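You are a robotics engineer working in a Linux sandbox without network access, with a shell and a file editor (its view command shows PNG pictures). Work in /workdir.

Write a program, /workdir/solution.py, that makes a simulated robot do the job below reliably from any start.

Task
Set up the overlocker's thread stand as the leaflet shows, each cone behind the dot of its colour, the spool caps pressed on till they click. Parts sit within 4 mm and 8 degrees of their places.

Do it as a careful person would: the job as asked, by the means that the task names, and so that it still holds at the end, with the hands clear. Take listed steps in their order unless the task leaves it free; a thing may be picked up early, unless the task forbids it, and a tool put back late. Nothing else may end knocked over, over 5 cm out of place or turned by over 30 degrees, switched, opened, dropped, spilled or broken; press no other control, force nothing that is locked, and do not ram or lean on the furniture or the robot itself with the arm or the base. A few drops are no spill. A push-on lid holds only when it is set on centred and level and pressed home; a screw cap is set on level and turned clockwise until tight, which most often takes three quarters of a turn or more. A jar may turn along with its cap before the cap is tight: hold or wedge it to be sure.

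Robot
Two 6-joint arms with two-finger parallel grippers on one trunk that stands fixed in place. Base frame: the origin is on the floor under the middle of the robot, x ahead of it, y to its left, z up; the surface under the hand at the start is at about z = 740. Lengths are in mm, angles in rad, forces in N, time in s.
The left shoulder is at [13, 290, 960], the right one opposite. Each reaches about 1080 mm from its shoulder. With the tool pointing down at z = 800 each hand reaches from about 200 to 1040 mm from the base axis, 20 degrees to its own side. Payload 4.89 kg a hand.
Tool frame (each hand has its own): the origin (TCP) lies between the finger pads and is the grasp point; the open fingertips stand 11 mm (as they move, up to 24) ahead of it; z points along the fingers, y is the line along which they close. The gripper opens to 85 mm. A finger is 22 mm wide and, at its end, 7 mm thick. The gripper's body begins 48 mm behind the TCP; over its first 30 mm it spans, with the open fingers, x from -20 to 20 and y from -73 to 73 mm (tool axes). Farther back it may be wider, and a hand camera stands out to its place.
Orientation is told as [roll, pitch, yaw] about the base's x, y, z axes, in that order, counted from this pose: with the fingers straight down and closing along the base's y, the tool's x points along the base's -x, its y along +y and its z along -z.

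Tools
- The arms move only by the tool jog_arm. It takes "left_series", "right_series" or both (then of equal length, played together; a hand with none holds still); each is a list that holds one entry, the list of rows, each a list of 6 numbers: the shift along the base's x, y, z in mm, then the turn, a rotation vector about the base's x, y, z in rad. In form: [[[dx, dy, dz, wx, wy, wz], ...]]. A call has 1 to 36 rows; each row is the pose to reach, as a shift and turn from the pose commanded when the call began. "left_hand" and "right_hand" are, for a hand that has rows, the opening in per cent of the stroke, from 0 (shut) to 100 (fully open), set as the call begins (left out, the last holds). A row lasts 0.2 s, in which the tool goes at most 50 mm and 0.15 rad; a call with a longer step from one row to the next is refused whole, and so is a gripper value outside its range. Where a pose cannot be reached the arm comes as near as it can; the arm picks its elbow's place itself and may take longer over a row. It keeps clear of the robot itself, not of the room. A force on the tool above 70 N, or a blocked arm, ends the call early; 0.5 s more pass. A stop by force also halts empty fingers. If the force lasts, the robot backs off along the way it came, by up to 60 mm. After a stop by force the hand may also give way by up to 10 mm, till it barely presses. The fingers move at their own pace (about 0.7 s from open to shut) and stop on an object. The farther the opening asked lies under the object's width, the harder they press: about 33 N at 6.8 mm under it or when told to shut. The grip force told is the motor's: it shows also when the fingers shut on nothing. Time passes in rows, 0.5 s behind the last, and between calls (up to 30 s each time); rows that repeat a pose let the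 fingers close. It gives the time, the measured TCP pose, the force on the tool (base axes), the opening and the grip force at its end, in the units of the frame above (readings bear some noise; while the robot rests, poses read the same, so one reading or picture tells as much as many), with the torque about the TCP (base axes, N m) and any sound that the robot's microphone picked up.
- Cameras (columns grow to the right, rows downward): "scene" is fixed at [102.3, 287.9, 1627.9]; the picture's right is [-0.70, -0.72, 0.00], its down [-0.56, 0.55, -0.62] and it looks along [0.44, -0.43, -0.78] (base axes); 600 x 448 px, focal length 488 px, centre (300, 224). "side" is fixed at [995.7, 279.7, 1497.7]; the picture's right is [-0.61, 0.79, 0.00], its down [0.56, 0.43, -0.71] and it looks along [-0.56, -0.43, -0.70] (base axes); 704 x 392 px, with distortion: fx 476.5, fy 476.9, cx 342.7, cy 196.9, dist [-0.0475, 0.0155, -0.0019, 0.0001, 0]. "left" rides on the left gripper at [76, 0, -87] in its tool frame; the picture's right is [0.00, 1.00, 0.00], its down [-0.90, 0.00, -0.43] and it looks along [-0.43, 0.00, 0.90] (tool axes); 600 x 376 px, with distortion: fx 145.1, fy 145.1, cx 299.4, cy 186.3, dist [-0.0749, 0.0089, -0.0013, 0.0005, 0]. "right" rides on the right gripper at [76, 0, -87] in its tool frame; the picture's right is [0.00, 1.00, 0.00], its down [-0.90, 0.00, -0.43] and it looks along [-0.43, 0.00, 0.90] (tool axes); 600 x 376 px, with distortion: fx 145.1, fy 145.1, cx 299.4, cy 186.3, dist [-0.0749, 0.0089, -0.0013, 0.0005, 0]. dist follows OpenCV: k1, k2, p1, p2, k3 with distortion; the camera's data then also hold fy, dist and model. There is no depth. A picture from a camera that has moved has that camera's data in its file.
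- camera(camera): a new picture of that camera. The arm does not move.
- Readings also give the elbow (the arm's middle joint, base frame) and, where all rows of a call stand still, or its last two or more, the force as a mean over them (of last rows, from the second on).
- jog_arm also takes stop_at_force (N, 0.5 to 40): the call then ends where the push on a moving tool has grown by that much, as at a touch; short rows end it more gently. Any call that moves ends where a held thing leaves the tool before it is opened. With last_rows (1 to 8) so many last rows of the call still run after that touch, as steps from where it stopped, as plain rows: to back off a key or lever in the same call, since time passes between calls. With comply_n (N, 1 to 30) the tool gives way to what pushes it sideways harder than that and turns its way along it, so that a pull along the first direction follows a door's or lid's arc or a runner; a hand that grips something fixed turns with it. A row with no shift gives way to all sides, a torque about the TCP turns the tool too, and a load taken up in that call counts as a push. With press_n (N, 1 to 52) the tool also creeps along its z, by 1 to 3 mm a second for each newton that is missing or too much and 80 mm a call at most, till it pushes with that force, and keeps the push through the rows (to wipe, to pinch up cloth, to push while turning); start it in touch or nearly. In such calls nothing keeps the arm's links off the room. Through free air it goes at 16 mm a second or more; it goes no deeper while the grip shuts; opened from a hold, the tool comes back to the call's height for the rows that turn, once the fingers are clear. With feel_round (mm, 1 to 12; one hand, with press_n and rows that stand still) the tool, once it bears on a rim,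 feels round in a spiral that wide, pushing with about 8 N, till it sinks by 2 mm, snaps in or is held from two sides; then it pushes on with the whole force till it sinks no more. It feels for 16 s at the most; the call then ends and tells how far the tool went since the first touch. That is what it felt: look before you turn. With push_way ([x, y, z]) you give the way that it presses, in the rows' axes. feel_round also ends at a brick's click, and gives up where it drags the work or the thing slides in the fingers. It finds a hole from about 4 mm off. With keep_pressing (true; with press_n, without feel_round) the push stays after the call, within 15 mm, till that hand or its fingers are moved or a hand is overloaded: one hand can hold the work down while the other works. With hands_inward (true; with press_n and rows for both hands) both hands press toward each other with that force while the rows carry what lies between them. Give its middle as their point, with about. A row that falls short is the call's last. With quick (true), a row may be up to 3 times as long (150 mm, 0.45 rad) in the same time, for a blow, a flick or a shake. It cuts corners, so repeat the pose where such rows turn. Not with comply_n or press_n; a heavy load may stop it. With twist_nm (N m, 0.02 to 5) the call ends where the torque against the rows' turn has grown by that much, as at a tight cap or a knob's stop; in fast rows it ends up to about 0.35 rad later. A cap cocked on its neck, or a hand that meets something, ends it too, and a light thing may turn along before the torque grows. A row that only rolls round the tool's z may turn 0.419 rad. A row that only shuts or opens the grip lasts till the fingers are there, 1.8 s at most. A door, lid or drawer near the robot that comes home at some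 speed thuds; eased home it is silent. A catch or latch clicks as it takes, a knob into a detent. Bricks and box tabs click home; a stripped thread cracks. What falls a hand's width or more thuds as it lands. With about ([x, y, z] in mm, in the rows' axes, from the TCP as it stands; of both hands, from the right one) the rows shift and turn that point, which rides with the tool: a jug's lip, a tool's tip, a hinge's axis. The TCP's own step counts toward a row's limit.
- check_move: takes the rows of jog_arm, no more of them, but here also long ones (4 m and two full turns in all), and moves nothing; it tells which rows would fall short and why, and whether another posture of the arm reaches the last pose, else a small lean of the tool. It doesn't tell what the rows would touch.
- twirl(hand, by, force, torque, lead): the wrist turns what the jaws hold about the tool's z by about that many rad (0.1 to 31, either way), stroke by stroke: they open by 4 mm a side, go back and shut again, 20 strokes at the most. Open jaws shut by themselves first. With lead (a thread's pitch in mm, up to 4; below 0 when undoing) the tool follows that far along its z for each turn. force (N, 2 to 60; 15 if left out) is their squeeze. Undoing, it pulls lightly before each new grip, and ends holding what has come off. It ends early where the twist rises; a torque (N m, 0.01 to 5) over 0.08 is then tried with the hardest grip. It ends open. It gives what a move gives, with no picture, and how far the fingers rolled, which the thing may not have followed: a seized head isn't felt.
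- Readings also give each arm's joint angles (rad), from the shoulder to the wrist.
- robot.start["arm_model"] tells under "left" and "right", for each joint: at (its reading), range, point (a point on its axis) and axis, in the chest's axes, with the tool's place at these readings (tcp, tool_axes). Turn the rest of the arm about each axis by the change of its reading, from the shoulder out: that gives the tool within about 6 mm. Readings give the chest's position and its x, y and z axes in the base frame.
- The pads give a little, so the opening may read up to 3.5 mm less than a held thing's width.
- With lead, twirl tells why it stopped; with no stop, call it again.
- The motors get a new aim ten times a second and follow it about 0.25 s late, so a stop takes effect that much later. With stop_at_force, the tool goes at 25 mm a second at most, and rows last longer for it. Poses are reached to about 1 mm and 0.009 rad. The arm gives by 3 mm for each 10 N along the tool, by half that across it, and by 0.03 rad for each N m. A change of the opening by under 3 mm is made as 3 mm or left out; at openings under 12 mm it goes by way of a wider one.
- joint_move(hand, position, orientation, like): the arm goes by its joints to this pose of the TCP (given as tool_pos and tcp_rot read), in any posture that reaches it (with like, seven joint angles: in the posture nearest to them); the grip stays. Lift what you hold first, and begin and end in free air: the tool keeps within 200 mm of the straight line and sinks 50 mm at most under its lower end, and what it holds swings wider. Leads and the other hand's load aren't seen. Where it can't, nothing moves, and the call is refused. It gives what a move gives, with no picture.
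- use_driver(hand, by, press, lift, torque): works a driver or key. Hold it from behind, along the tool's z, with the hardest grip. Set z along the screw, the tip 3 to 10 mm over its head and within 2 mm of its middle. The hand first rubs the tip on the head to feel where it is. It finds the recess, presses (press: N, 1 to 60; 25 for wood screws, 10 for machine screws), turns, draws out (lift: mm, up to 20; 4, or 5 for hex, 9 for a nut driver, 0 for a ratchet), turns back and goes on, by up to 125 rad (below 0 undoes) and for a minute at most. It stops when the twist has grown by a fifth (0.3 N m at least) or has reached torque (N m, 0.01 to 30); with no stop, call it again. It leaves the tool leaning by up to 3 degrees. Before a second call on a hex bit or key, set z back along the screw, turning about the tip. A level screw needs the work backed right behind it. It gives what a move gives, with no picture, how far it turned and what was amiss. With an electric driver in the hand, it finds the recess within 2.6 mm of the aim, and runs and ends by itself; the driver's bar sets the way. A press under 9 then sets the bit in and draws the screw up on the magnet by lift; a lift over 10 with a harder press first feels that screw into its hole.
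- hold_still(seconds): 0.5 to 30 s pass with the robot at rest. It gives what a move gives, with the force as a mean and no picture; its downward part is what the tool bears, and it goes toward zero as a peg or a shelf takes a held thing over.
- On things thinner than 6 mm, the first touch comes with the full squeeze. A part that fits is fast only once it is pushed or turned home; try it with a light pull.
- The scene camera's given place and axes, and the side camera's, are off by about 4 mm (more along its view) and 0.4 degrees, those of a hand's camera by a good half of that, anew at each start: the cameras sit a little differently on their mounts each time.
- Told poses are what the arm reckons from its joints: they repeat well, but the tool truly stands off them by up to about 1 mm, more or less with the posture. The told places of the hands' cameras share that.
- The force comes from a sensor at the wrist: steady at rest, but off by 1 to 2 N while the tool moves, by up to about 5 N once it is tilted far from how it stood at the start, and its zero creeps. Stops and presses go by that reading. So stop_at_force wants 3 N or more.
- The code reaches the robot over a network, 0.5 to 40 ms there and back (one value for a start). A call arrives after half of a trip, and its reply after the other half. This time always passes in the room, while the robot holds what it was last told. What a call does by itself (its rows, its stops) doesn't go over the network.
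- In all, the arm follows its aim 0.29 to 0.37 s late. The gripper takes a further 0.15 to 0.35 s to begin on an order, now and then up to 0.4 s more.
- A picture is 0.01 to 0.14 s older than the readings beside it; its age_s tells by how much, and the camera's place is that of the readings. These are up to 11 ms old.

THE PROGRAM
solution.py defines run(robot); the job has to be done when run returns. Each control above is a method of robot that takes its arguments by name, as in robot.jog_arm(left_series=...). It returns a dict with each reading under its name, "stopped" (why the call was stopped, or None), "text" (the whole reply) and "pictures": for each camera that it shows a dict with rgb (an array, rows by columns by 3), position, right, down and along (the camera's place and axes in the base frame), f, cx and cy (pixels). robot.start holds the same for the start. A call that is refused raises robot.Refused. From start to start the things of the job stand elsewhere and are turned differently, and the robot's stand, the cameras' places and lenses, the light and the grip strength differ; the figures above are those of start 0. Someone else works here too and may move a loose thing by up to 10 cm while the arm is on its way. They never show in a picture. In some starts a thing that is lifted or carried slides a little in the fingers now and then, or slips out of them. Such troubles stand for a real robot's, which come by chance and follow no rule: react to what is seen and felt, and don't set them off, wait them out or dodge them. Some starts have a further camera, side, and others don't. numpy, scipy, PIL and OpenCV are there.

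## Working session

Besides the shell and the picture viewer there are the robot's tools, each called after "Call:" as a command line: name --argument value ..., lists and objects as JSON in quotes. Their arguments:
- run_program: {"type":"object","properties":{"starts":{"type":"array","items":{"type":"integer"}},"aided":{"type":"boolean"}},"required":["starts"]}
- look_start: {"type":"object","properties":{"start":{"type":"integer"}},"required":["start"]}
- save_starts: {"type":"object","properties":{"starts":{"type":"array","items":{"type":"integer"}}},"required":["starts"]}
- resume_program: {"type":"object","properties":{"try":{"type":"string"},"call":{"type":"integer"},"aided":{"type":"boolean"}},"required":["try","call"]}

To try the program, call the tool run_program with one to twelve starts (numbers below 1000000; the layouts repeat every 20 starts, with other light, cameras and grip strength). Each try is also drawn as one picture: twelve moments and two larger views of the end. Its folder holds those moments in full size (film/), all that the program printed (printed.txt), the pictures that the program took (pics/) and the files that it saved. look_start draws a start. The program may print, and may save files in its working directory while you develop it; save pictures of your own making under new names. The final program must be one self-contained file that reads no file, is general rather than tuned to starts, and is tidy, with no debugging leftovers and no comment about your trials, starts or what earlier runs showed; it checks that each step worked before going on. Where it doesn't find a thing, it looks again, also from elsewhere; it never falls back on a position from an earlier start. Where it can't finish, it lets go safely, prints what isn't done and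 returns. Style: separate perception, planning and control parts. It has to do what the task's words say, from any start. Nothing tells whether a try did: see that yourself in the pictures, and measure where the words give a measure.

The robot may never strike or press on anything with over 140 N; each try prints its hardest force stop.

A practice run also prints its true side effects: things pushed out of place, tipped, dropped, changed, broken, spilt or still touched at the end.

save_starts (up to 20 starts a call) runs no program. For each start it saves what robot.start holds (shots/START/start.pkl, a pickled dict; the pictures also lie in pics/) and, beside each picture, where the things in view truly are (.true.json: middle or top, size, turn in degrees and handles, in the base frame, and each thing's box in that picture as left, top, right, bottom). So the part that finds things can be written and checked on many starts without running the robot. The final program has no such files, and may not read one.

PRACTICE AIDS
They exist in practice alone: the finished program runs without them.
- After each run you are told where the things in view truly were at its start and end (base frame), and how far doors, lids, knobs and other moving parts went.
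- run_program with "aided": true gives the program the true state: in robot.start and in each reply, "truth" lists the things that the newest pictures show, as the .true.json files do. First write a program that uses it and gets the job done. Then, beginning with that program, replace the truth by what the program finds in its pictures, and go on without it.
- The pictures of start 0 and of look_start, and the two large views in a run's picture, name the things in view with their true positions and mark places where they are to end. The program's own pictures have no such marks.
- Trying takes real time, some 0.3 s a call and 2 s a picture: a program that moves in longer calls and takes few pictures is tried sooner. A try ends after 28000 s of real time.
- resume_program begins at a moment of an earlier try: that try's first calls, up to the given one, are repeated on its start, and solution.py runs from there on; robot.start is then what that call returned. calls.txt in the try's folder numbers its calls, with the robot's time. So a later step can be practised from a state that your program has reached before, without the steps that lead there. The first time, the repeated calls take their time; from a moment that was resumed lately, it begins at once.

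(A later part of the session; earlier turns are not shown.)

```bash
cd /workdir && cat src/c_scene.py
```

```text
TABLE_LEVEL = 740
SURE, PLAUSIBLE = 0.5, 0.36                 # ratings
LEVEL = (4, 4, 0.7, 0.002, 0.002, 0.05)     # the spread of a thing that stands on a known level
FREE = (5, 5, 4, 0.15, 0.15, 0.1)           # and of one that may lean or lie


def all_round(count):
    return np.arange(count) * 2 * np.pi / count


def best_distinct(candidates, polish, count, threshold):
    """Polishes the leading candidates and keeps the best that are different things."""
    leading = []
    for candidate in candidates:
        if len(leading) < 2 * count + 6 and not any(
                candidate.distance(other) < 8 and angle_between(candidate.pose.axis, other.pose.axis) < 0.3
                for other in leading):
            leading.append(candidate)
    kept = []
    for thing in sorted(map(polish, leading), key=lambda thing: -thing.score):
        if thing.score > threshold and not any(thing.overlaps(other) for other in kept):
            kept.append(thing)
    return kept[:count]


def cut_short(thing, views, others):
    """The match, rated down if it is a lying rod that is only a piece of some longer edge."""
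    if thing.shape not in RODS or abs(thing.pose.axis[2]) > 0.9:
        return thing
    along = 0.6 * thing.shape.height * thing.pose.axis
    beyond = rate(thing, views, others, np.array([along, -along])).max()
    return Thing(thing.shape, thing.pose, thing.score - 2 * max(0, beyond - 0.6 * thing.score))


def find_base(view, middle, reach):
    stances = [resting(BASE, 0, yaw, TABLE_LEVEL + MAT_THICKNESS) for yaw in all_round(120)]
    found = best_distinct(search(BASE, [view], stances, middle, reach, step=4),
                          lambda base: refine(base, [view], (5, 5, 5, 0.002, 0.002, 0.05)), 1, SURE)
    return found[0] if found else None


def find_pushed(thing, views, riders):
    """The pose of a base or rack that was pushed along with the things on it, or None."""
    def polish(candidate):
        motion = candidate.pose * thing.pose.inverse()
        return refine(candidate, views, LEVEL, [Thing(rider.shape, motion * rider.pose) for rider in riders])

    stances = [resting(thing.shape, 0, thing.pose.yaw + swing, thing.pose.p[2])
               for swing in np.arange(-0.8, 0.8, 0.05)]
    found = best_distinct(search(thing.shape, views, stances, thing.pose.p[:2], 160, step=4), polish, 1, SURE)
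    return found[0].pose if found else None


def read_dots(base, views):
    """The colours of the base's dots, in the order of its slots."""
    dots = base.pose.apply([ring(3, BASE_HEIGHT, 8)[0] + [DOT_X, y, 0] for y in SLOTS])
    tints = sum(sample(view.tint * view.clear[..., None], view.project(dots)).sum(1) for view in views)
    hues = np.arctan2(tints[:, 1], tints[:, 0])
    return max(itertools.permutations(COLOURS),
               key=lambda order: sum(np.cos(hue - HUES[colour][0]) for hue, colour in zip(hues, order)))


def end_for_end(rod):
    return Thing(rod.shape, Pose(rod.pose.apply(rod.shape.height * Z), rod.pose.R @ turn(np.pi * X)), rod.score)


def tip_first(spindle, views, others):
    """A fallen spindle, taken so that its tip is the darker end."""
    shade = []
    for rod in (spindle, end_for_end(spindle)):
        points = rod.pose.apply(line(86 * Z, 94 * Z, 2)[0])
        levels = np.concatenate([sample(view.level, view.project(points))[view.sees(points, others)]
                                 for view in views])
        shade.append(levels.mean() if len(levels) > 3 else np.nan)
    return end_for_end(spindle) if shade[1] < 0.85 * shade[0] else spindle


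class Scene:
    """What is known to be on the table."""

    def __init__(self, base):
        self.base, self.mat, self.rack = base, None, None
        self.level = base.pose.p[2]             # the top of the mat
        self.home = base.pose.p.copy()
        self.leaflet_x = self.home[0] + 115     # the leaflet leans back from no nearer than this
        self.loose = []
        self.fitted = []                        # (shape, pose on the base)
        self.phantoms = []                      # matches that turned out to be nothing

    def stand(self, pose=None):
        """The base and the parts fitted on it."""
        pose = pose or self.base.pose
        return [Thing(self.base.shape, pose), *[Thing(shape, pose * seat) for shape, seat in self.fitted]]

    def things(self, but=None):
        return [thing for thing in (*self.stand(), self.rack, *self.loose) if thing not in (None, but)]

    @property
    def table(self):
        return self.level - MAT_THICKNESS

    def levels(self):
        return self.level, self.table, self.level + BASE_HEIGHT

    def ground(self, points):
        """The height of the table, mat, rack or base under each point."""
        heights = np.full(len(points), self.table if self.mat else self.level)
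        for thing in filter(None, (self.mat, self.rack, self.base)):
            over = np.all(np.abs(thing.pose.local(points)[:, :2]) < thing.shape.high[:2], axis=1)
            heights[over] = thing.pose.p[2] + thing.shape.height
        return heights

    def settle(self, thing, views, others, seats=()):
        """Measures a loose thing; it is taken to rest squarely unless it clearly leans on something."""
        shape = thing.shape
        if shape in RODS and thing.pose.axis[2] > 0.99:
            holes = [hole for hole in (*seats, *self.rack_holes()) if np.linalg.norm((hole.p - thing.pose.p)[:2]) < 7]
            level = holes[0].p[2] if holes else self.ground(thing.pose.p[None])[0]
            return refine(thing.laid(0, level), views, LEVEL, others)
        free = refine(thing, views, FREE, others)
        free.score -= 0.15 * (not self.leans(free, others))
        angle, skin = angle_between(free.pose.axis, Z), free.skin()
        rest = min((0, *shape.handling.rests) if shape.handling else (0,), key=lambda rest: abs(rest - angle))
        if abs(rest - angle) > 0.35:
            return free
        levels = [*np.unique(self.ground(skin)), *[seat.p[2] for seat in seats if rest == 0]]
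        level = min(levels, key=lambda z: abs(z - skin[:, 2].min()))
        square = refine(free.laid(rest, level), views, LEVEL, others, reaches=(3, 2, 1.5))
        return square if square.score > free.score - 0.04 else free

    def leans(self, thing, others):
        """Whether the thing lies across an edge or against another thing, without being sunk in the ground."""
        skin = thing.skin()[::3]
        heights = skin[:, 2] - self.ground(skin)
        if thing.pose.axis[2] < 0.98 and (heights < -2.5).mean() > 0.08:
            return False
        if np.ptp(skin[:, 2] - heights) > 5 and heights.min() < 3:
            return True
        return any(other.shape.encloses(other.pose.local(skin - drop * Z)).any()
                   for other in others if other not in (self.base, self.rack) for drop in (0, 3))

    def find(self, shape, views, stances, count, step=3.0):
        """Up to so many things of that shape that are not known yet."""
        others = self.things()
        candidates = search(shape, views, stances, self.home[:2] - [60, 0], (240, 620), others, step)
        return best_distinct(candidates, lambda thing: self.settle(thing, views, others), count,
                             0.42 if shape.round else PLAUSIBLE)

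    def standing(self, shape, yaws=(0,)):
        return [resting(shape, 0, yaw, self.level) for yaw in yaws]

    def find_rack(self, views):
        """Finds the rack and the rods in it; tells whether it did."""
        self.rack, self.loose = None, []
        for self.rack in self.find(RACK, views, self.standing(RACK, all_round(90)[:45]), 1, step=4):
            self.loose = self.rods_in_rack(views)
        return self.rack is not None

    def find_mat(self, views):
        stances = [resting(MAT, 0, yaw, self.table) for yaw in np.arange(-0.2, 0.21, 0.02)]
        fits = [refine(match, views, (4, 4, 0.1, 0.0002, 0.0002, 0.02), self.things())
                for match in search(MAT, views, stances, self.home[:2], 150, step=4, count=6)]
        self.mat = max(fits, key=lambda mat: mat.score)
        self.leaflet_x = self.mat.skin()[:, 0].max() + 20

    def take_stock(self, views):
        """Finds the rack, the mat and the parts that stand on it or half off its edge."""
        self.find_rack(views)
        self.find_mat(views)
        for shape in CONES.values():
            self.loose += self.find(shape, views, self.standing(shape), 1)
        self.loose += self.find(GUIDE, views, self.standing(GUIDE, all_round(120)), 1)
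        for shape in (HOLDER, CAP):
            astride = [resting(shape, 0.33, yaw, self.table) for yaw in all_round(4)]
            beside = resting(shape, 0, 0, self.table)
            self.loose += self.find(shape, views, [*self.standing(shape), *astride, beside], 4)

    def rods_in_rack(self, views):
        others = self.things()
        pairs = [[refine(Thing(shape, hole), views, (1, 1, 0.7, 0.002, 0.002, 0.01), others, reaches=(2, 1.5))
                  for shape in RODS] for hole in self.rack_holes()]
        tallest = max(pairs, key=lambda pair: pair[1].score - pair[0].score)
        return [pair[1] if pair is tallest else pair[0] for pair in pairs]

    def rack_holes(self):
        return [self.rack.pose * Pose((0, y, 0)) for y in RACK_HOLES] if self.rack else []

    def postures(self, shape):
        """The ways in which a part may have come to rest, over the origin."""
        angles = [(0, yaw) for yaw in all_round(1 if shape.round else 120)]
        for angle in shape.handling.rests:
            angles += [(angle, yaw) for yaw in all_round(1 if angle == np.pi else int(24 + shape.radius))]
        stances = [resting(shape, angle, yaw, level) for angle, yaw in angles for level in self.levels()]
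        if shape in RODS:
            stances += [resting(shape, np.pi / 2 + slope, yaw, self.level)
                        for slope in (-0.6, -0.4, -0.2, 0.2, 0.4, 0.6) for yaw in all_round(72)]
        return stances

    def perches(self, shape, seats):
        """Poses in the seats, in the rack and on top of the stand's spindles."""
        if shape in RODS:
            return [*seats, *self.rack_holes()]
        tops = [thing.pose.apply(thing.shape.height * Z) for thing in self.stand()[1:]
                if thing.shape in RODS]
        return [*seats, *[seat.shifted(height * Z) for seat in seats for height in (12, 24)],
                *[Pose(top - depth * Z, self.base.pose.R) for top in tops for depth in (0, 7)]]

    def find_strays(self, shape, views, middle, reach, seats):
        """The best matches for a part that may stand, lie, lean or sit in any of the seats."""
        others = self.things()
        views = [view.without([self.mat, *others]) for view in views]
        near, far = np.clip([middle[0] - reach[0], middle[0] + reach[0]], *self.mat.pose.p[0] + [-200, 215])
        found = search(shape, views, self.postures(shape), ((near + far) / 2, middle[1]),
                       ((far - near) / 2, reach[1]), others, count=320)
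        found += [refine(Thing(shape, perch), views, (1, 1, 3, 0.05, 0.05, 0.02), others)
                  for perch in self.perches(shape, seats)]
        found.sort(key=lambda thing: -thing.score)

        def polish(thing):
            thing = cut_short(self.settle(thing, views, others, seats), views, others)
            thing.score -= 0.15 * sum(map(thing.overlaps, self.phantoms))
            return thing

        return [thing for thing in best_distinct(found, polish, 4, 0.15)
                if not any(map(thing.overlaps, self.loose))]

    def examine(self, part, views, seats):
        """The part in the posture that close views from several sides agree on best."""
        others = self.things(but=part)
        views = [view.without([self.mat, *others]) for view in views]
        shape = part.shape
        rotations = [part.pose.R, part.pose.R @ turn(np.pi * (Z if shape is GUIDE else X))]
        if shape not in (SPINDLE, MAST, GUIDE):
            rotations += [turn(yaw * Z) @ turn(angle * Y) for angle in (0, 0.5, *shape.handling.rests)
                          for yaw in all_round(12 if 0 < angle < np.pi else 1)]
        waist = shape.handling.waist * Z
        fits = [refine(Thing(shape, Pose(part.pose.apply(waist) - rotation @ waist, rotation)),
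                       views, FREE, others, reaches=(5, 3, 2)) for rotation in rotations]
        fits.sort(key=lambda thing: -thing.score)
        best = max((cut_short(self.settle(fit, views, others, seats), views, others) for fit in fits[:8]),
                   key=lambda thing: thing.score)
        return tip_first(best, views, others) if shape is SPINDLE and abs(best.pose.axis[2]) < 0.9 else best

    def follow_base(self, views, load=None):
        """Measures the base anew; tells whether it was found about where it was."""
        others = [*self.things()[1:], *filter(None, [load])]
        base = refine(self.base, views, (2, 2, 0.3, 0.001, 0.001, 0.01), others)
        if base.score < PLAUSIBLE or base.distance(self.base) > 4:
            return False
        self.base = base
        return True

    def find_pushed_base(self, views):
        pose = find_pushed(self.base, views, self.stand()[1:])
        self.base.pose = pose or self.base.pose
        return pose is not None

    def find_pushed_rack(self, views):
        rods = [thing for thing in self.loose
                if any(np.linalg.norm(thing.pose.p - hole.p) < 6 for hole in self.rack_holes())]
        pose = self.rack and find_pushed(self.rack, views, rods)
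        if pose:
            motion = pose * self.rack.pose.inverse()
            for thing in (self.rack, *rods):
                thing.pose = motion * thing.pose


def measure_load(view, load, others):
    """The held part as the picture shows it; it may have slid down, which does not show on a rod."""
    shape = load.shape
    slides = np.zeros(1) if shape in RODS else np.arange(-2, shape.height - shape.handling.lowest)
    scores = rate(load, [view], others, -slides[:, None] * Z) - 0.005 * np.abs(slides)
    slid = Thing(shape, load.pose.shifted(-slides[scores.argmax()] * Z))
    closing = view.tool.R[:, 1]
    across = unit(np.cross(closing, Z))
    pitch = 0.005 if angle_between(view.tool.axis, -Z) < 0.5 else 0.03
    fitted = refine(slid, [view], (0.4, 0.15, 1.5, 0.002, pitch, 0.002), others,
                    np.c_[across, closing, np.cross(across, closing)], view.tool.apply(12 * Z), (3, 2, 1.5))
    return fitted if fitted.score > 0.3 else load
```

```bash
cd /workdir && cat src/d_plan.py
```

```text
# ======================================================================================
# Planning
# ======================================================================================

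MAX_TILT = 1.1      # of the tool from straight down
LAST_DROP = 2.5     # a part may be let go that high over the mat
HOVER = 20          # between a part and the top of what it goes on or in


def cheapest_first(options):
    """The items of (cost, item) pairs in the order of their costs, without those of infinite cost."""
    return [item for cost, item in sorted(options, key=lambda option: option[0]) if cost < np.inf]


class Terrain:
    """The height of whatever stands on the table, as seen from above."""
    CELL = 2.0

    def __init__(self, scene, things, floor):
        self.corner = scene.home[:2] - [600, 900]
        self.floor, self.scene = floor, scene
        self.tops = np.zeros((550, 900), np.float32)
        if scene.mat:
            outline = np.int32(self._cells(scene.mat.skin()))[::-1].T
            cv2.fillConvexPoly(self.tops, cv2.convexHull(outline), float(scene.level))
        for thing in things:
            points = thing.bulk()
            np.maximum.at(self.tops, self._cells(points), points[:, 2])
        self.widened = functools.lru_cache(maxsize=None)(self._widened)

    def _cells(self, points):
        cells = np.round((points[:, :2] - self.corner) / self.CELL).astype(int)
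        return tuple(np.clip(cells, 0, np.array(self.tops.shape) - 1).T)

    def _widened(self, margin):
        size = 2 * round(margin / self.CELL) + 1
        return cv2.dilate(self.tops, cv2.getStructuringElement(cv2.MORPH_ELLIPSE, (size, size)))

    def depth(self, points, margin):
        """How far the points must rise to pass over everything within the margin round them."""
        return float((np.maximum(self.widened(margin)[self._cells(points)], self.floor) - points[:, 2]).max())

    def depth_in_leaflet(self, points):
        """The same for the space where the leaflet may stand."""
        behind = points[:, 0] - self.scene.leaflet_x
        near = (behind > 0) & (np.abs(points[:, 1] - self.scene.home[1]) < 400)
        tops = self.scene.level + np.minimum(3.5 * behind[near], 265)
        return float((tops - points[near, 2]).max(initial=-1000))

    def clearing(self, points, margin):
        return max(self.depth(points, margin), self.depth_in_leaflet(points))


class Workspace:
    """Rules of thumb for where one arm moves with ease."""

    def __init__(self, root, side):
        self.root, self.side = np.array(root, float), side

    def bearing(self, pose):
        return float(np.arctan2(pose.p[1] - self.root[1], pose.p[0] - self.root[0]))

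    def swing_and_yaw(self, pose):
        """The tool's lean and its yaw, the yaw counted so that the wrist never winds up."""
        swing = turn_between(-Z, pose.axis)
        yaw = Pose(R=swing.T @ pose.R @ DOWN).yaw
        return Pose().turn_to(Pose(R=swing)), self.bearing(pose) + wrap(yaw - self.bearing(pose))

    def strain(self, pose):
        """Zero where the arm is at ease, over 1 where it is stretched, cramped or wound too far."""
        wrist = pose.p - 242 * pose.axis - self.root
        outward = unit(wrist * [1, 1, 0])
        radius = wrist @ outward
        link = unit(np.cross(np.cross(Z, outward), -pose.axis))
        reach = np.linalg.norm(np.sqrt(max(radius ** 2 - 134 ** 2, 0)) * outward + wrist[2] * Z - 100 * link)
        wound = abs(self.swing_and_yaw(pose)[1] - self.bearing(pose))
        return max(0, (reach - 780) / 35, (320 - radius) / 70, (wound - 2.3) / 0.4)

    def between(self, start, end, step=25, turn_step=0.12):
        """Poses from the start to the end, both included, in even steps."""
        (swing0, yaw0), (swing1, yaw1) = self.swing_and_yaw(start), self.swing_and_yaw(end)
        turning = np.linalg.norm(swing1 - swing0) + abs(yaw1 - yaw0)
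        count = int(max(np.linalg.norm(end.p - start.p) / step, turning / turn_step)) + 1
        return [Pose(start.p + share * (end.p - start.p),
                     turn(swing0 + share * (swing1 - swing0)) @ turn((yaw0 + share * (yaw1 - yaw0)) * Z) @ DOWN)
                for share in np.linspace(0, 1, count + 1)]

    def route(self, start, end, body, terrain, laden):
        """A path that clears the terrain with the body's points; with a load, no higher than needed."""
        straight = self.between(start, end, 8, 0.045)
        gone = np.array([np.linalg.norm((pose.p - start.p)[:2]) for pose in straight])
        best = None
        for bow in (0, -45, 45, -90) if laden and gone[-1] > 150 else (0,):
            bows = bow * np.minimum(1, np.minimum(gone, gone[-1] - gone) / 90)
            poses = [pose.shifted(aside * X) for pose, aside in zip(straight, bows)]
            need = [pose.p[2] + 10 + terrain.clearing(pose.apply(body), 9) for pose in poses]
            need = maximum_filter1d(need, 9)    # the arm cuts corners
            need = np.minimum(np.maximum.accumulate(need), np.maximum.accumulate(need[::-1])[::-1])
            heights = np.maximum(need, min(start.p[2], end.p[2]) if laden else [pose.p[2] for pose in poses])
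            poses = [pose.at_height(z) for pose, z in zip(poses, heights)]
            cost = (heights.mean() + 0.2 * abs(bow) + 100 * max(map(self.strain, poses[::3]))
                    + max(0, terrain.scene.home[0] - 160 - min(pose.p[0] for pose in poses)))
            if best is None or cost < best[0]:
                best = cost, poses
        poses = best[1]
        return [poses[0], *poses[:-1:2 if laden else 3], poses[-1], poses[-1], end]

    def viewpoints(self, point, offset, yaw, tilt, terrain, gap):
        """Tool poses that have the point at that offset from the camera, nearest to the wish first."""
        options = []
        for swerve, lean in itertools.product(wrap(all_round(12)), (0, -0.3, 0.3)):
            rotation = turn((yaw + swerve) * Z) @ turn(-(tilt + lean) * Y) @ DOWN
            pose = Pose(point - rotation @ (CAMERA + offset), rotation)
            lift = max(0, 12 + terrain.clearing(pose.apply(hand_skin(gap)), 10))
            pose = pose.shifted(lift * Z)
            if self.strain(pose) < 1:
                options.append((abs(swerve) + 3 * abs(lean) + lift / 60 + 2 * self.strain(pose), pose))
        return cheapest_first(options)


@dataclass(eq=False)
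class Grip:
    """A way to hold a part: the tool's pose in the part's frame, but for a spin about its axis."""
    pose: Pose
    width: float
    opening: float
    lean: float = 0         # of the tool against the part's axis
    from_above: bool = False
    give: float = 3.5       # the jaws may shut that much farther than the width


def grips_for(shape, angle):
    """The grips square to the axis that may suit a part which is at that angle from upright."""
    rules = shape.handling
    for lean, side in itertools.product(np.pi / 16 * np.arange(-15, 17), rules.sides):
        rotation, spin = turn(-lean * Y) @ DOWN, Pose(R=turn(side * Z))
        way, sin, cos = rotation[:, 2], np.sin(lean), np.cos(lean)
        if abs(lean) < MAX_TILT:
            beyond = 12 * abs(sin)
            if angle > 1:
                beyond = min(beyond, rules.width / 2 - 1.2 - 11 * cos)
            tips = np.array([np.sign(lean) * beyond, 0, rules.lowest + 11 * abs(sin)])
            yield Grip(spin * Pose(tips - fingertip_depth(rules.width) * way, rotation),
                       rules.width, rules.width + rules.spare, lean, from_above=True)
        elif rules.rests:
            for beyond, across in ((6, 0), (4, 0), (4, 3 * np.sign(lean))):
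                tips = rules.waist * Z + min(beyond, rules.girth / 2 - 1.2) * way + across * np.cross(way, Y)
                yield Grip(spin * Pose(tips - fingertip_depth(rules.girth) * way, rotation),
                           rules.girth, rules.girth + 20, lean)


def tip_clearance(shape, grip, angle):
    """How high the fingertips are over the ground when the part rests at that angle, leaning to the tool."""
    up = np.array([-np.sign(grip.lean) * np.sin(angle), 0, np.cos(angle)])
    corners = grip.pose.apply([(x, 0, fingertip_depth(grip.width)) for x in (-11, 11)])
    return (corners @ up).min() - (shape.skin @ up).min()


def turning_grips(shape, angle, end):
    """The grips that can turn a part from one angle against upright to another, the least tilted first."""
    options = []
    for grip in grips_for(shape, angle):
        tilt = max(abs(angle - abs(grip.lean)) * (angle > 0.5), abs(end - abs(grip.lean)))
        if tilt < MAX_TILT and tip_clearance(shape, grip, end) > -LAST_DROP:
            if angle < 1 or tip_clearance(shape, grip, angle) > 0.8:
                options.append((tilt, grip))
    return cheapest_first(options)


def ends_for(shape, angle):
    """The angles at which a part that is now at that angle may be set down, the most useful first."""
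    rules = shape.handling
    return (*rules.rights, *[rest for rest in rules.rests if rest < min(3, angle + 0.7)])


def pinches_for(part):
    """Tool poses that have some stretch of the part between the pads, with its width and a cost."""
    shape, skin = part.shape, part.skin()
    sizes = shape.high - shape.low
    length, lengthwise = sizes.max(), part.pose.R[:, sizes.argmax() if sizes.max() > 60 else 2]
    stations = np.linspace(-1, 1, 9) * (length / 2 - 10) if length > 80 else [0]
    for station, yaw, tilt in itertools.product(stations, all_round(24), (0, -0.4, 0.4, -0.8, 0.8)):
        frame = Pose(part.centre + station * lengthwise, turn(yaw * Z) @ turn(tilt * Y) @ DOWN)
        skew = np.arcsin(min(1, abs(lengthwise @ frame.R[:, 1])))
        skew = skew if length > 80 else min(skew, np.pi / 2 - skew)
        between = frame.local(skin)
        between = between[np.abs(between[:, 0]) < 12]
        if len(between) == 0 or (length > 60 and skew > 0.2):
            continue
        (_, left, near), (_, right, far) = between.min(0), between.max(0)
        width, beyond = round(right - left), min(8, (far - near) / 2)
        if width < 73:
            tool = frame * Pose((0, (left + right) / 2, (near + far) / 2 + beyond - fingertip_depth(width)))
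            yield tool, width, beyond, 2 * abs(tilt) + abs(station) / 30 + width / 25 + 3 * skew


@dataclass
class Plan:
    """Where a part is picked and where it is let go, as tool poses in the part's frame."""
    grip: Grip
    pick: Pose
    place: Pose
    spot: Pose = None   # where it is set down on the mat, if it does not go to its seat


class Planner:
    """Chooses grips for one part that the arm reaches and that keep the hand clear of everything."""

    def __init__(self, scene, workspace, reaches, part):
        self.scene, self.workspace, self.reaches = scene, workspace, reaches
        self.part, self.shape, self.angle = part, part.shape, angle_between(part.pose.axis, Z)
        others = scene.things(but=part)
        self.elsewhere = Terrain(scene, others, scene.table)
        # What the part rests on is no higher than its underside, however that was measured.
        underside = part.skin()[:, 2].min()
        self.around = Terrain(scene, others, min(scene.table, underside))
        self.around.tops[np.abs(self.around.tops - underside) < 3] = underside
        self.pick = functools.lru_cache(maxsize=None)(self._pick)

    def cost(self, tool, grip, terrain, rise):
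        """How awkward the tool's pose is; infinite if it will not do."""
        tilt, roll = angle_between(tool.axis, -Z), abs(tool.R[2, 1])
        if tilt > MAX_TILT or roll > 0.45:
            return np.inf
        strain = max(self.workspace.strain(tool), self.workspace.strain(tool.shifted(rise * Z)))
        skin = tool.apply(np.r_[hand_skin(grip.width), hand_skin(grip.opening)])
        if strain >= 1 or terrain.depth(skin, 2) >= 0:
            return np.inf
        crowding = sum(terrain.depth(skin, margin) > 0 for margin in (4, 8, 14))
        wish = -self.workspace.side * np.pi / 2 + wrap(2 * self.scene.base.pose.yaw) / 2
        swerve = abs(wrap(self.workspace.swing_and_yaw(tool)[1] - wish))
        return 2 * tilt + 6 * roll + crowding + 2 * strain + swerve + max(0, terrain.depth_in_leaflet(skin)) / 15

    def holds(self, pose, grip, terrain, rise=60):
        """The ways to hold the part in that pose with that grip, the best first."""
        holds = [Pose(R=turn(spin * Z)) * grip.pose for spin in all_round(self.shape.handling.symmetry)]
        return cheapest_first((self.cost(pose * hold, grip, terrain, rise), hold) for hold in holds)

    def reachable(self, pose, holds, rise=60):
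        return next((hold for hold in holds[:4] if self.reaches(pose * hold, rise)), None)

    def is_untried(self, hold):
        tool = self.part.pose * hold
        return all(np.linalg.norm(tool.turn_to(failed)) + np.linalg.norm(tool.p - failed.p) / 40 > 0.45
                   for failed in self.part.setbacks if failed)

    def _pick(self, grip):
        holds = self.holds(self.part.pose, grip, self.around)
        return self.reachable(self.part.pose, list(filter(self.is_untried, holds)))

    def to_seat(self, seat, rise):
        """A plan that takes the part to its seat in one go, or None."""
        if self.angle > 0.1 and not (self.shape in RODS and abs(self.angle - np.pi / 2) < 0.02):
            return None     # its pose in the jaws would be too uncertain
        for grip in turning_grips(self.shape, self.angle, 0):
            holds = self.holds(seat, grip, self.elsewhere, rise) if grip.from_above else []
            pick = holds and self.pick(grip)
            if pick and self.shape is MAST:     # it goes in turned as it stood in the rack, if it can
                holds.sort(key=lambda hold: np.linalg.norm((seat * hold).turn_to(self.part.pose * pick)) > 0.8)
            place = pick and self.reachable(seat, holds, rise)
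            if place:
                return Plan(grip, pick, place)
        return None

    def to_mat(self, near):
        """A plan that sets the part down on a free spot, as nearly upright as may be, or None."""
        rules = self.shape.handling
        for end in ends_for(self.shape, self.angle):
            for grip in turning_grips(self.shape, self.angle, end):
                landing = self.pick(grip) and self.landing(grip, end, near)
                if landing:
                    return Plan(grip, self.pick(grip), *landing)
        rests = sorted((*rules.rights[:1], *rules.rests), key=lambda rest: abs(rest - self.angle))
        for grip in self.pinches()[:12]:
            if self.reaches(self.part.pose * grip.pose, 60):
                for end in (*rests[:2], self.angle):
                    landing = self.landing(grip, end, near)
                    if landing:
                        return Plan(grip, grip.pose, *landing)
        return None

    def pinches(self):
        """Makeshift grips for a part that is hemmed in, the best first."""
        part, options = self.part, []
        for tool, width, beyond, cost in pinches_for(part):
            for opening in (width + 14, width + 7):
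                lift = max(0, 1 + self.around.depth(tool.apply(np.r_[hand_skin(width), hand_skin(opening)]), 2))
                raised = tool.shifted(lift * Z)
                grip = Grip(part.pose.inverse() * raised, width, opening, give=0.6 * width)
                if lift < beyond - 0.5 and self.is_untried(grip.pose) and self.passes_part(raised, opening):
                    options.append((cost + lift / 3 + self.cost(raised, grip, self.around, 60), grip))
                    break
        return cheapest_first(options)

    def passes_part(self, tool, opening):
        """Whether the open hand comes down to that pose without touching the part."""
        trail = tool.apply(hand_skin(opening)) + np.arange(0, 60, 3)[:, None, None] * Z
        return not self.shape.contains(self.part.pose.local(trail)).any()

    def landing(self, grip, angle, near):
        """A hold and a pose in which the part can be set down on a free piece of the mat, or None."""
        shape, terrain = self.shape, self.elsewhere
        spots = self.scene.mat.pose.apply([(x, y, 0) for x in range(-110, 111, 20) for y in range(-350, 351, 20)])
        spots[:, 2] = self.scene.level

        def awkwardness(spot):
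            crowding = sum(terrain.depth(spot[None] + Z, margin) > 0 for margin in (30, 40, 56, 76))
            strain = self.workspace.strain(Pose(spot + 60 * Z, DOWN))
            return 150 * crowding + np.linalg.norm(spot - near) + 300 * strain

        onward = [other for end in (0, *ends_for(shape, angle)) if end < angle - 0.7
                  for other in turning_grips(shape, angle, end)]
        tried = []
        for spot in sorted(spots, key=awkwardness):
            if len(tried) == 10 or any(np.linalg.norm(spot - other) < 35 for other in tried):
                continue
            tried.append(spot)
            for yaw in np.pi + all_round(8) if shape is not GUIDE else (0, -0.8, 0.8, 1.57):
                pose = resting(shape, angle, yaw, spot[2]).shifted(spot * [1, 1, 0])
                skin = pose.apply(shape.skin)
                if terrain.depth(skin + Z, 10) > 0 or self.scene.ground(skin).min() < spot[2] - 4:
                    continue
                if angle > 1 and not any(self.holds(pose, other, terrain) for other in onward):
                    continue
                hold = self.reachable(pose, self.holds(pose.shifted(LAST_DROP * Z), grip, terrain))
                if hold:
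                    return hold, pose
        return None
```

```bash
cd /workdir && cat dev/hook.py dev/fault.py dev/lg.sh dev/rv.py dev/ed.py; ls runs | tail -20
```

```text
# ---- dev hook ----
import pickle, time, traceback, collections
_OUT=open('log.txt','w'); _PICS=[]; _S=dict(job=None,truth=[],clock=0,taps=0); _ERR=[]
def _log(*a): print('%.1f'%_S['clock'],*a,file=_OUT,flush=True)
np.set_printoptions(precision=1,suppress=True,linewidth=220)
def _fmt(x):
    if isinstance(x,Thing): return '%s@%s ax%s s%.2f'%(x.shape.name,x.centre,np.round(x.pose.axis*100).astype(int),x.score)+_vs(x)
    if isinstance(x,Pose): return 'P%s z%s y%s'%(x.p,np.round(x.axis*100).astype(int),np.round(x.R[:,1]*100).astype(int))
    if isinstance(x,Plan): return 'Plan lean %.2f above %s w %.0f give %.1f spot %s'%(x.grip.lean,x.grip.from_above,x.grip.width,x.grip.give,x.spot and _fmt(x.spot))
    if isinstance(x,(list,tuple)): return '['+', '.join(map(_fmt,x))+']'
    if isinstance(x,(View,Planner,Terrain)): return type(x).__name__
    if isinstance(x,(Shape,Arm)): return x.name
    if isinstance(x,float): return '%.2f'%x
    return str(x)
def _vs(x):
    n=x.shape.name; n={'base':'thread stand base','mast':'square mast'}.get(n,'overlocker cone' if n.endswith(' cone') else n)
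    c=x.pose.apply([-19,0,10]) if x.shape is GUIDE else x.centre
    T=[t for t in _S['truth'] if t['name']==n]
    if not T: return ''
    t=min(T,key=lambda t:np.linalg.norm(c-t['centre'])); return ' (err %s tilt %s)'%(c-t['centre'],t['tilt'])
def _trace(cls,name,args=True):
    f=getattr(cls,name) if cls else globals()[name]
    def g(*a,**k):
        t0=time.process_time()
        try: r=f(*a,**k)
        except Mishap as e: _log('  !',name,e); raise
        _log(name,_fmt(a[1:] if cls else a[:2]) if args else '','->',_fmt(r),'cpu%.1f'%(time.process_time()-t0)); return r
    if cls: setattr(cls,name,g)
    else: globals()[name]=g
for n in ('measure','locate','check_seated','slide_home','look_for_base','relocate_base','set_down','pick','attempt'): _trace(Job,n)
_trace(Planner,'to_seat',False); _trace(Planner,'to_mat',False); _trace(Job,'make_room'); _trace(Scene,'find_strays',False); _trace(Scene,'examine',False); _trace(Planner,'landing',False); _trace(None,'find_pushed',False); _trace(None,'measure_load'); _trace(None,'calibrate'); _trace(None,'read_dots',False)
def _after(cls,name,fn):
    f=getattr(cls,name)
    def g(s,*a,**k):
        r=f(s,*a,**k); fn(s,r,*a); return r
    setattr(cls,name,g)
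_after(Scene,'take_stock',lambda s,r,v:[_log('  stock',_fmt(t)) for t in s.things()[1:]+[s.mat]])
_after(Scene,'follow_base',lambda s,r,*a:_log('follow_base',r,_fmt(s.base)))
def _sh(s,r,step,level):
    if not r: _S['taps']+=1; _ERR.append(step.shape.name)
    if s.arm.load: _log('  short %.1f'%(s.arm.held().pose.p[2]-level),_fmt(s.arm.held()))
_after(Job,'slide_home',_sh)
class _Robot:
    def __init__(s,r): s.r=r; s.start=r.start; s.Refused=r.Refused; s.n=0
    def __getattr__(s,name):
        def call(**k):
            if name=='jog_arm': k=_fault(s,k)
            r=getattr(s.r,name)(**k); s.n+=1
            _S['clock']=r.get('clock',_S['clock']); _S['truth']=r.get('truth',[]) or _S['truth']
            h='left' if 'left_series' in k else 'right'
            extra=[l for l in r['text'].split('\n') if not l.startswith(('clock','left_','right_','chest')) and 'joints allow' not in l]
            if name=='jog_arm': _log('   jog',h[0],len(k[h+'_series'][0]),r[h+'_tool_pos'],r[h+'_tcp_rot'],'F',r[h+'_wrist_force'],'gap',r[h+'_finger_gap'],extra or '')
            elif name=='check_move' and 'every' not in r['text']: _log('   check',r['text'][:230])
            elif name=='camera':
                a=getattr(_S['job'],k['camera']); p=dict(r['pictures'][k['camera']]); p['rgb']=cv2.imencode('.png',np.asarray(p['rgb']))[1]
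                _PICS.append(dict(pic=p,h=a.name,pose=(a.pose.p,a.pose.R),gap=a.gap,mount=(a.mount.p,a.mount.R),truth=r.get('truth'),clock=_S['clock'],tag=str(len(_PICS)),
                    things=[(t.shape.name,t.pose.p,t.pose.R) for t in (_S['job'].scene.things() if _S['job'].scene else [])+([a.held()] if a.load else [])]))
                _log('   pic',len(_PICS)-1)
            return r
        return call
def _fault(s,k): return k
_print=print
def print(*a,**k):
    if 'file' in k: return _print(*a,**k)
    _log('PRINT',*a)
    if str(a[0]).startswith(('done','Not done')): _print(*a)
def run(robot):
    t0=time.process_time(); r=_Robot(robot); _S['job']=job=Job(r)
    try: job.run()
    except Exception: traceback.print_exc(); _log(traceback.format_exc())
    finally:
        pickle.dump(_PICS,open('data.pkl','wb'))
        print('done %d/18 clock %.0f cpu %.0f calls %d pics %d taps %s'%(sum(s.done for s in job.steps),_S['clock'],time.process_time()-t0,r.n,len(_PICS),dict(collections.Counter(_ERR))))


# ---- fault injection: open the gripper during some carries ----
import random
_F=dict(rng=None,seen=set())
FAULT=dict(spindle=0.3,holder=0.3,cone=0.3,cap=0.3,mast=0.5,guide=0.5)
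def _fault(s,k):
    job=_S['job']; arm=job.arm
    if _F['rng'] is None: _F['rng']=random.Random(str(s.start['left_tool_pos'])+str(np.asarray(s.start['pictures']['left']['rgb']).sum()))
    rng=_F['rng']
    if not (arm and arm.load) or 'stop_at_force' in k: return k
    rows=k[arm.name+'_series'][0]; key=len(job.scene.fitted),arm.load.shape.name
    if len(rows)<12 or key in _F['seen']: return k
    _F['seen'].add(key)
    if rng.random()>FAULT[arm.load.shape.name.split()[-1]]: return k
    n=rng.randrange(1,len(rows)); rep=s.r.jog_arm(**{arm.name+'_series':[rows[:n]]})
    if rep['stopped']: return {arm.name+'_series':[[[0]*6]]}
    d=np.array(rows[n])-rows[n-1]; d[3:]=0
    s.r.jog_arm(**{arm.name+'_series':[[list(map(float,d*i*0.6)) for i in (1,2,3)]],arm.name+'_hand':(arm.width+14)/0.85})
    print('FAULT',arm.load.shape.name,'row',n,'of',len(rows),rep[arm.name+'_tool_pos'])
    arm.width=200
    return {arm.name+'_series':[[[0]*6]]}
#!/bin/bash
# lg.sh run t0 t1 [width] : condensed log
awk -v a=$2 -v b=$3 '$1>=a && $1<=b' /workdir/runs/$1/log.txt | grep -v "   pic\|jog.*\] gap [0-9.]* $\|changed by as much\|follow_base True\|attempt .*True\|^[0-9.]* locate\|^[0-9.]* pick \[\|slide_home\|  ! " | sed 's/ cpu[0-9.]*//; s/  */ /g; s/\[ /[/g; s/ mm along the base//; s/, \[View[^]]*\], [0-9.]*//' | cut -c1-${4:-230}
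"""helpers to replay dev-hook data: L=load(run); v=view(L[i]); T=things(L[i])"""
import pickle,glob,os,time,sys
for f in sorted(glob.glob('/workdir/src/[a-f]_*.py')): exec(compile(open(f).read(),f,'exec'))
np.set_printoptions(precision=1,suppress=True,linewidth=220)
SH={s.name:s for s in [BASE,RACK,SPINDLE,HOLDER,CAP,MAST,GUIDE,*CONES.values()]}
def load(run):
    L=pickle.load(open(f'/workdir/runs/{run}/data.pkl','rb'))
    for l in L:
        if l['pic']['rgb'].ndim<3: l['pic']['rgb']=cv2.imdecode(l['pic']['rgb'],1)
    return L
def view(l,mount=None):
    v=View(l['pic'],Pose(*l['pose']),l['gap'],mount or Pose(*l['mount'])); v.rgb=l['pic']['rgb']; return v
def things(l): return [Thing(SH[n],Pose(p,R)) for n,p,R in l['things']]
def truth(l,name): return [t for t in l['truth'] or [] if t['name']==name]
def draw(v,things,crop=(0,0,600,376),z=1,label=''):
    x0,y0,x1,y1=crop
    im=cv2.resize((255*(v.rgb[y0:y1,x0:x1,::-1]/255)**.7).astype(np.uint8),None,fx=z,fy=z,interpolation=cv2.INTER_CUBIC)
    f=lambda uv: ((uv-[x0,y0]+.5)*z-.5)
    for t in things:
        P,N=v.outline(t,[o for o in things if o is not t])
        for q in f(v.project(P)):
            if np.abs(q).max()<5000: cv2.circle(im,(int(round(q[0])),int(round(q[1]))),1 if z>1.5 else 0,(0,255,0),-1)
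    cv2.putText(im,str(label),(3,14),0,0.5,(255,0,255),1)
    return im
def sheet(ims,cols,out='a.png'):
    ims=list(ims)
    while len(ims)%cols: ims.append(ims[0]*0)
    cv2.imwrite('/workdir/pics/'+out,np.vstack([np.hstack(ims[k:k+cols]) for k in range(0,len(ims),cols)]))
def show(run,idx,crop=(150,40,450,280),z=2,cols=3,over=True):
    L=load(run) if isinstance(run,str) else run
    sheet([draw(view(L[i]),things(L[i]) if over else [],crop,z,i) for i in idx],cols)
def fmt(x):
    if x is None: return 'None'
    return '%s@%s ax%s s%.2f'%(x.shape.name,x.centre,np.round(x.pose.axis*100).astype(int),x.score)
def ortho(v,x0,x1,y0,y1,z,res=1.0):
    xs=np.arange(x0,x1,res); ys=np.arange(y0,y1,res)
    P=np.stack(np.meshgrid(xs,ys,[z],indexing='ij'),-1)[:,:,0]
    im=sample(np.ascontiguousarray(v.rgb[:,:,::-1]),v.project(P)); im=(255*(im/255.)**.7).astype(np.uint8)
    for x in range(int(np.ceil(x0/100))*100,int(x1),100): im[int((x-x0)/res),::5]=(255,0,255); cv2.putText(im,str(x),(0,int((x-x0)/res)),0,.35,(0,0,255))
    for y in range(int(np.ceil(y0/100))*100,int(y1),100): im[::5,int((y-y0)/res)]=(255,0,255); cv2.putText(im,str(y),(int((y-y0)/res),10),0,.35,(0,0,255))
    return im
def pics(run,t0,t1): return [int(l.split()[2]) for l in open(f'/workdir/runs/{run}/log.txt') if ' pic ' in l and t0<=float(l.split()[0])<=t1]
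def scene_of(run,l,but=None):
    T=things(l); sc=Scene(T[0]); k=[t.shape for t in T].index(RACK)
    sc.fitted=[(t.shape,T[0].pose.inverse()*t.pose) for t in T[1:k]]; sc.rack=T[k]; sc.loose=T[k+1:]
    m=[x for x in open(f'/workdir/runs/{run}/log.txt') if 'stock mat@' in x]
    m=m[-1].split('[')[1].split(']')[0].split() if m else sc.rack.pose.p[:2]+[-100,-275]
    sc.mat=Thing(MAT,Pose((float(m[0]),float(m[1]),sc.level-9))); sc.leaflet_x=sc.mat.pose.p[0]+180
    return sc
TN={'base':'thread stand base','mast':'square mast'}
def err(x,l):
    n=x.shape.name; n=TN.get(n,'overlocker cone' if n.endswith(' cone') else n)
    T=[t for ll in l for t in truth(ll,n)]
    if not T: return ''
    c=x.pose.apply([-19,0,10]) if x.shape is GUIDE else x.centre
    t=min(T,key=lambda t:np.linalg.norm(c-t['centre'])); return ' err%s t%s'%(c-t['centre'],t['tilt'])
def sub(f,a,b,n=1):
    f='/workdir/src/'+f if '/' not in f else f
    s=open(f).read(); assert s.count(a)>=1,(f,a); assert n==0 or s.count(a)==n,(f,a,s.count(a)); open(f,'w').write(s.replace(a,b))
def between(f,a,b,new):
    """replace from the start of a up to (not including) b"""
    f='/workdir/src/'+f if '/' not in f else f
    s=open(f).read(); assert s.count(a)==1,(f,a,s.count(a)); i=s.index(a); j=s.index(b,i+1) if b else len(s); open(f,'w').write(s[:i]+new+s[j:])
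012_start0
012_start1
012_start2
012_start5
013_start3
013_start4
014_start25
014_start26
014_start27
014_start3
015_start111
015_start112
015_start118
015_start119
016_start203
016_start205
016_start206
016_start207
016_start213
016_start214
```

```bash
cd /workdir && dev/lg.sh 016_start205 960 1075 200 | head -60; grep -n "refused" runs/016_start205/log.txt | head -3
```

```text
960.6 measure [spool cap@[610.1 -259.9 760.1] ax[0 0 100] s0.66 (err [59.1 -19.9 0.1] tilt 0)] -> True
963.0 measure [spool cap@[610.1 -260. 760.2] ax[0 0 100] s0.67 (err [59.1 -20. 0.2] tilt 0)] -> True
970.9 measure_load [View, spool cap@[536.7 -72.4 881.9] ax[1 0 100] s0.00 (err [-14.3 167.6 121.9] tilt 0)] -> spool cap@[536.7 -72.4 882.9] ax[1 0 100] s0.54 (err [-14.3 167.6 122.9] tilt 0)
978.0 short 0.3 spool cap@[537.9 -71.6 849. ] ax[-1 0 100] s0.00 (err [-13.1 168.4 89. ] tilt 0)
983.7 measure [spool cap@[551. -240.3 759.9] ax[0 0 100] s0.75 (err [-0. -0.3 -0.1] tilt 0)] -> True
983.7 to_seat -> Plan lean 0.00 above True w 20 give 3.5 spot None
986.6 measure [spool cap@[551. -240.1 760.2] ax[0 0 100] s0.73 (err [-0. -0.1 0.2] tilt 0)] -> True
989.0 measure [spool cap@[551. -240.2 760.4] ax[0 0 100] s0.72 (err [-0. -0.2 0.4] tilt 0)] -> True
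991.9 PRINT FAULT spool cap row 15 of 16 [536.7, -136.1, 906.1]
998.2 PRINT spool cap at -96: the spool cap slipped out of the right hand
1010.5 find_strays -> [spool cap@[437.6 -105. 763.9] ax[6 -1 -100] s0.64 (err [0.6 0. 3.9] tilt 180)]
1027.7 examine -> spool cap@[437. -105.1 761.3] ax[0 0 -100] s0.64 (err [-0. -0.1 1.3] tilt 180)
1032.6 measure [spool cap@[436.9 -105. 760.1] ax[0 0 -100] s0.55 (err [-0.1 0. 0.1] tilt 180)] -> True
1032.6 to_seat -> None
1032.6 landing -> [P[-6.5 0. -7.2] z[38 0 92] y[0 100 0], P[434.8 -229.5 767.3] z[-90 0 -44] y[0 -100 0]]
1032.6 to_mat -> Plan lean 2.75 above False w 32 give 3.5 spot P[434.8 -229.5 767.3] z[-90 0 -44] y[0 -100 0]
1038.4 measure [spool cap@[437.3 -105.1 760.6] ax[0 0 -100] s0.64 (err [0.3 -0.1 0.6] tilt 180)] -> True
1043.5 jog r 25 [432.8, -100.9, 821.5] [-0.005, 0.398, -2.641] F [-1.3, -0.6, 0.5] gap 52.0 ['right hand out of reach, approached as far as the arm can: row 21 (row 21: joint 6 at its end (1 is at the
1044.3 jog r 4 [433.5, -102.6, 821.4] [-0.005, 0.398, -2.639] F [-0.9, -0.5, 0.6] gap 52.0 ['right hand out of reach, approached as far as the arm can: row 1 (row 1: joint 6 at its end (1 is at the sh
1045.2 jog r 6 [433.6, -103.3, 821.5] [-0.005, 0.398, -2.648] F [-1.3, -0.6, 0.6] gap 52.0 ['right hand out of reach, approached as far as the arm can: row 1 (row 1: joint 6 at its end (1 is at the sh
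1046.1 jog r 4 [434.0, -104.2, 821.6] [-0.005, 0.398, -2.65] F [-1.1, -0.5, 0.2] gap 52.0 ['right hand out of reach, approached as far as the arm can: row 1 (row 1: joint 6 at its end (1 is at the sho
1047.0 jog r 6 [434.5, -105.2, 821.6] [-0.005, 0.398, -2.65] F [-1.5, -0.3, 0.1] gap 52.0 ['right hand out of reach, approached as far as the arm can: row 1 (row 1: joint 6 at its end (1 is at the sho
1047.9 jog r 4 [435.0, -106.9, 821.7] [-0.005, 0.398, -2.657] F [-1.7, -0.4, 0.4] gap 52.0 ['right hand out of reach, approached as far as the arm can: row 1 (row 1: joint 6 at its end (1 is at the sh
1050.4 PRINT spool cap at -96: the fingers met something over the spool cap
1053.4 check right hand would fall short: row 1, 2, 3, 4, 5, 6, 7, 8 (row 1: joint 6 at its end (1 is at the shoulder); short by 24.0 mm and 0.506 rad; another posture of the arm reaches the last pose
1053.4 check right hand would fall short: row 1, 2, 3, 4, 5, 6, 7 (row 1: joint 6 at its end (1 is at the shoulder); short by 31.0 mm and 0.524 rad; another posture of the arm reaches the last pose)
1053.4 check right hand would fall short: row 1, 2, 3, 4, 5, 6, 7, 8 (row 1: joint 6 at its end (1 is at the shoulder); short by 23.0 mm and 0.646 rad; another posture of the arm reaches the last pose
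1053.4 check right hand would fall short: row 1, 2, 3, 4, 5, 6, 7, 8 (row 1: joint 6 at its end (1 is at the shoulder); short by 18.0 mm and 0.524 rad; another posture of the arm reaches the last pose
1053.4 check right hand would fall short: row 1, 2, 3, 4, 5, 6 (row 1: joint 6 at its end (1 is at the shoulder); short by 45.0 mm and 0.541 rad; another posture of the arm reaches the last pose)
1053.4 check right hand would fall short: row 1, 2, 3, 4, 5, 6, 7, 8 (row 1: joint 6 at its end (1 is at the shoulder); short by 18.0 mm and 0.646 rad; another posture of the arm reaches the last pose
1053.4 check right hand would fall short: row 1, 2, 3, 4, 5, 6, 7 (row 1: joint 6 at its end (1 is at the shoulder); short by 23.0 mm and 0.559 rad; another posture of the arm reaches the last pose)
1053.4 check right hand would fall short: row 1, 2, 3, 4, 5, 6, 7, 8 (row 1: joint 6 at its end (1 is at the shoulder); short by 27.0 mm and 0.506 rad; another posture of the arm reaches the last pose
1055.0 jog r 36 [435.5, -109.6, 934.7] [-0.014, 0.393, -2.669] F [-1.6, -0.4, 0.3] gap 74.0 ['right hand out of reach, approached as far as the arm can: row 4 (row 4: joint 6 at its end (1 is at the s
1055.0 PRINT spool cap at -96: a move was refused: row 1 steps farther than a row can; nothing moved
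1057.4 check right hand would fall short: row 1, 2, 3, 4, 5, 6, 7, 8 (row 1: joint 6 at its end (1 is at the shoulder); short by 32.0 mm and 0.506 rad; another posture of the arm reaches the last pose
1057.4 check right hand would fall short: row 1, 2, 3, 4, 5, 6, 7 (row 1: joint 6 at its end (1 is at the shoulder); short by 42.0 mm and 0.524 rad; another posture of the arm reaches the last pose)
1057.4 check right hand would fall short: row 1, 2, 3, 4, 5, 6, 7, 8 (row 1: joint 6 at its end (1 is at the shoulder); short by 31.0 mm and 0.646 rad; another posture of the arm reaches the last pose
1057.4 check right hand would fall short: row 1, 2, 3, 4, 5, 6, 7, 8 (row 1: joint 6 at its end (1 is at the shoulder); short by 27.0 mm and 0.524 rad; another posture of the arm reaches the last pose
1057.4 check right hand would fall short: row 1, 2, 3, 4, 5, 6 (row 1: joint 6 at its end (1 is at the shoulder); short by 61.0 mm and 0.524 rad; another posture of the arm reaches the last pose)
1057.4 check right hand would fall short: row 1, 2, 3, 4, 5, 6, 7, 8 (row 1: joint 6 at its end (1 is at the shoulder); short by 27.0 mm and 0.646 rad; another posture of the arm reaches the last pose
1057.4 check right hand would fall short: row 1, 2, 3, 4, 5, 6, 7 (row 1: joint 6 at its end (1 is at the shoulder); short by 35.0 mm and 0.559 rad; another posture of the arm reaches the last pose)
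1057.4 check right hand would fall short: row 1, 2, 3, 4, 5, 6, 7, 8 (row 1: joint 6 at its end (1 is at the shoulder); short by 34.0 mm and 0.506 rad; another posture of the arm reaches the last pose
1058.9 jog r 35 [436.3, -112.3, 945.2] [-0.022, 0.394, -2.678] F [-1.3, -0.6, 0.3] gap 84.8 ['right hand out of reach, approached as far as the arm can: row 3 (row 3: joint 6 at its end (1 is at the s
1058.9 PRINT spool cap at -96: a move was refused: row 1 steps farther than a row can; nothing moved
1060.8 check right hand would fall short: row 1, 2, 3, 4, 5, 6, 7, 8 (row 1: joint 6 at its end (1 is at the shoulder); short by 34.0 mm and 0.506 rad; another posture of the arm reaches the last pose
1060.8 check right hand would fall short: row 1, 2, 3, 4, 5, 6, 7 (row 1: joint 6 at its end (1 is at the shoulder); short by 45.0 mm and 0.506 rad; another posture of the arm reaches the last pose)
1060.8 check right hand would fall short: row 1, 2, 3, 4, 5, 6, 7, 8 (row 1: joint 6 at its end (1 is at the shoulder); short by 33.0 mm and 0.646 rad; another posture of the arm reaches the last pose
1060.8 check right hand would fall short: row 1, 2, 3, 4, 5, 6, 7 (row 1: joint 6 at its end (1 is at the shoulder); short by 39.0 mm and 0.698 rad; another posture of the arm reaches the last pose)
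1060.8 check right hand would fall short: row 1, 2, 3, 4, 5, 6 (row 1: joint 6 at its end (1 is at the shoulder); short by 66.0 mm and 0.524 rad; another posture of the arm reaches the last pose)
1060.8 check right hand would fall short: row 1, 2, 3, 4, 5, 6, 7, 8 (row 1: joint 6 at its end (1 is at the shoulder); short by 29.0 mm and 0.646 rad; another posture of the arm reaches the last pose
1060.8 check right hand would fall short: row 1, 2, 3, 4, 5, 6, 7 (row 1: joint 6 at its end (1 is at the shoulder); short by 39.0 mm and 0.559 rad; another posture of the arm reaches the last pose)
1060.8 check right hand would fall short: row 1, 2, 3, 4, 5, 6, 7, 8 (row 1: joint 6 at its end (1 is at the shoulder); short by 37.0 mm and 0.506 rad; another posture of the arm reaches the last pose
1062.3 jog r 35 [436.9, -115.3, 955.4] [-0.03, 0.389, -2.686] F [-1.1, -0.7, 0.5] gap 84.8 ['right hand out of reach, approached as far as the arm can: row 3 (row 3: joint 6 at its end (1 is at the sh
1062.3 PRINT spool cap at -96: a move was refused: row 1 steps farther than a row can; nothing moved
1064.2 check right hand would fall short: row 1, 2, 3, 4, 5, 6, 7, 8 (row 1: joint 6 at its end (1 is at the shoulder); short by 36.0 mm and 0.506 rad; another posture of the arm reaches the last pose
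1064.2 check right hand would fall short: row 1, 2, 3, 4, 5, 6, 7 (row 1: joint 6 at its end (1 is at the shoulder); short by 48.0 mm and 0.506 rad; another posture of the arm reaches the last pose)
1064.2 check right hand would fall short: row 1, 2, 3, 4, 5, 6, 7, 8 (row 1: joint 6 at its end (1 is at the shoulder); short by 35.0 mm and 0.646 rad; another posture of the arm reaches the last pose
1064.2 check right hand would fall short: row 1, 2, 3, 4, 5, 6, 7 (row 1: joint 6 at its end (1 is at the shoulder); short by 42.0 mm and 0.698 rad; another posture of the arm reaches the last pose)
1064.2 check right hand would fall short: row 1, 2, 3, 4, 5, 6 (row 1: joint 6 at its end (1 is at the shoulder); short by 71.0 mm and 0.524 rad; another posture of the arm reaches the last pose)
1064.2 check right hand would fall short: row 1, 2, 3, 4, 5, 6, 7, 8 (row 1: joint 6 at its end (1 is at the shoulder); short by 32.0 mm and 0.646 rad; another posture of the arm reaches the last pose
859:1055.0   ! attempt a move was refused: row 1 steps farther than a row can; nothing moved
860:1055.0 PRINT spool cap at -96 mm along the base: a move was refused: row 1 steps farther than a row can; nothing moved
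873:1058.9   ! attempt a move was refused: row 1 steps farther than a row can; nothing moved
```

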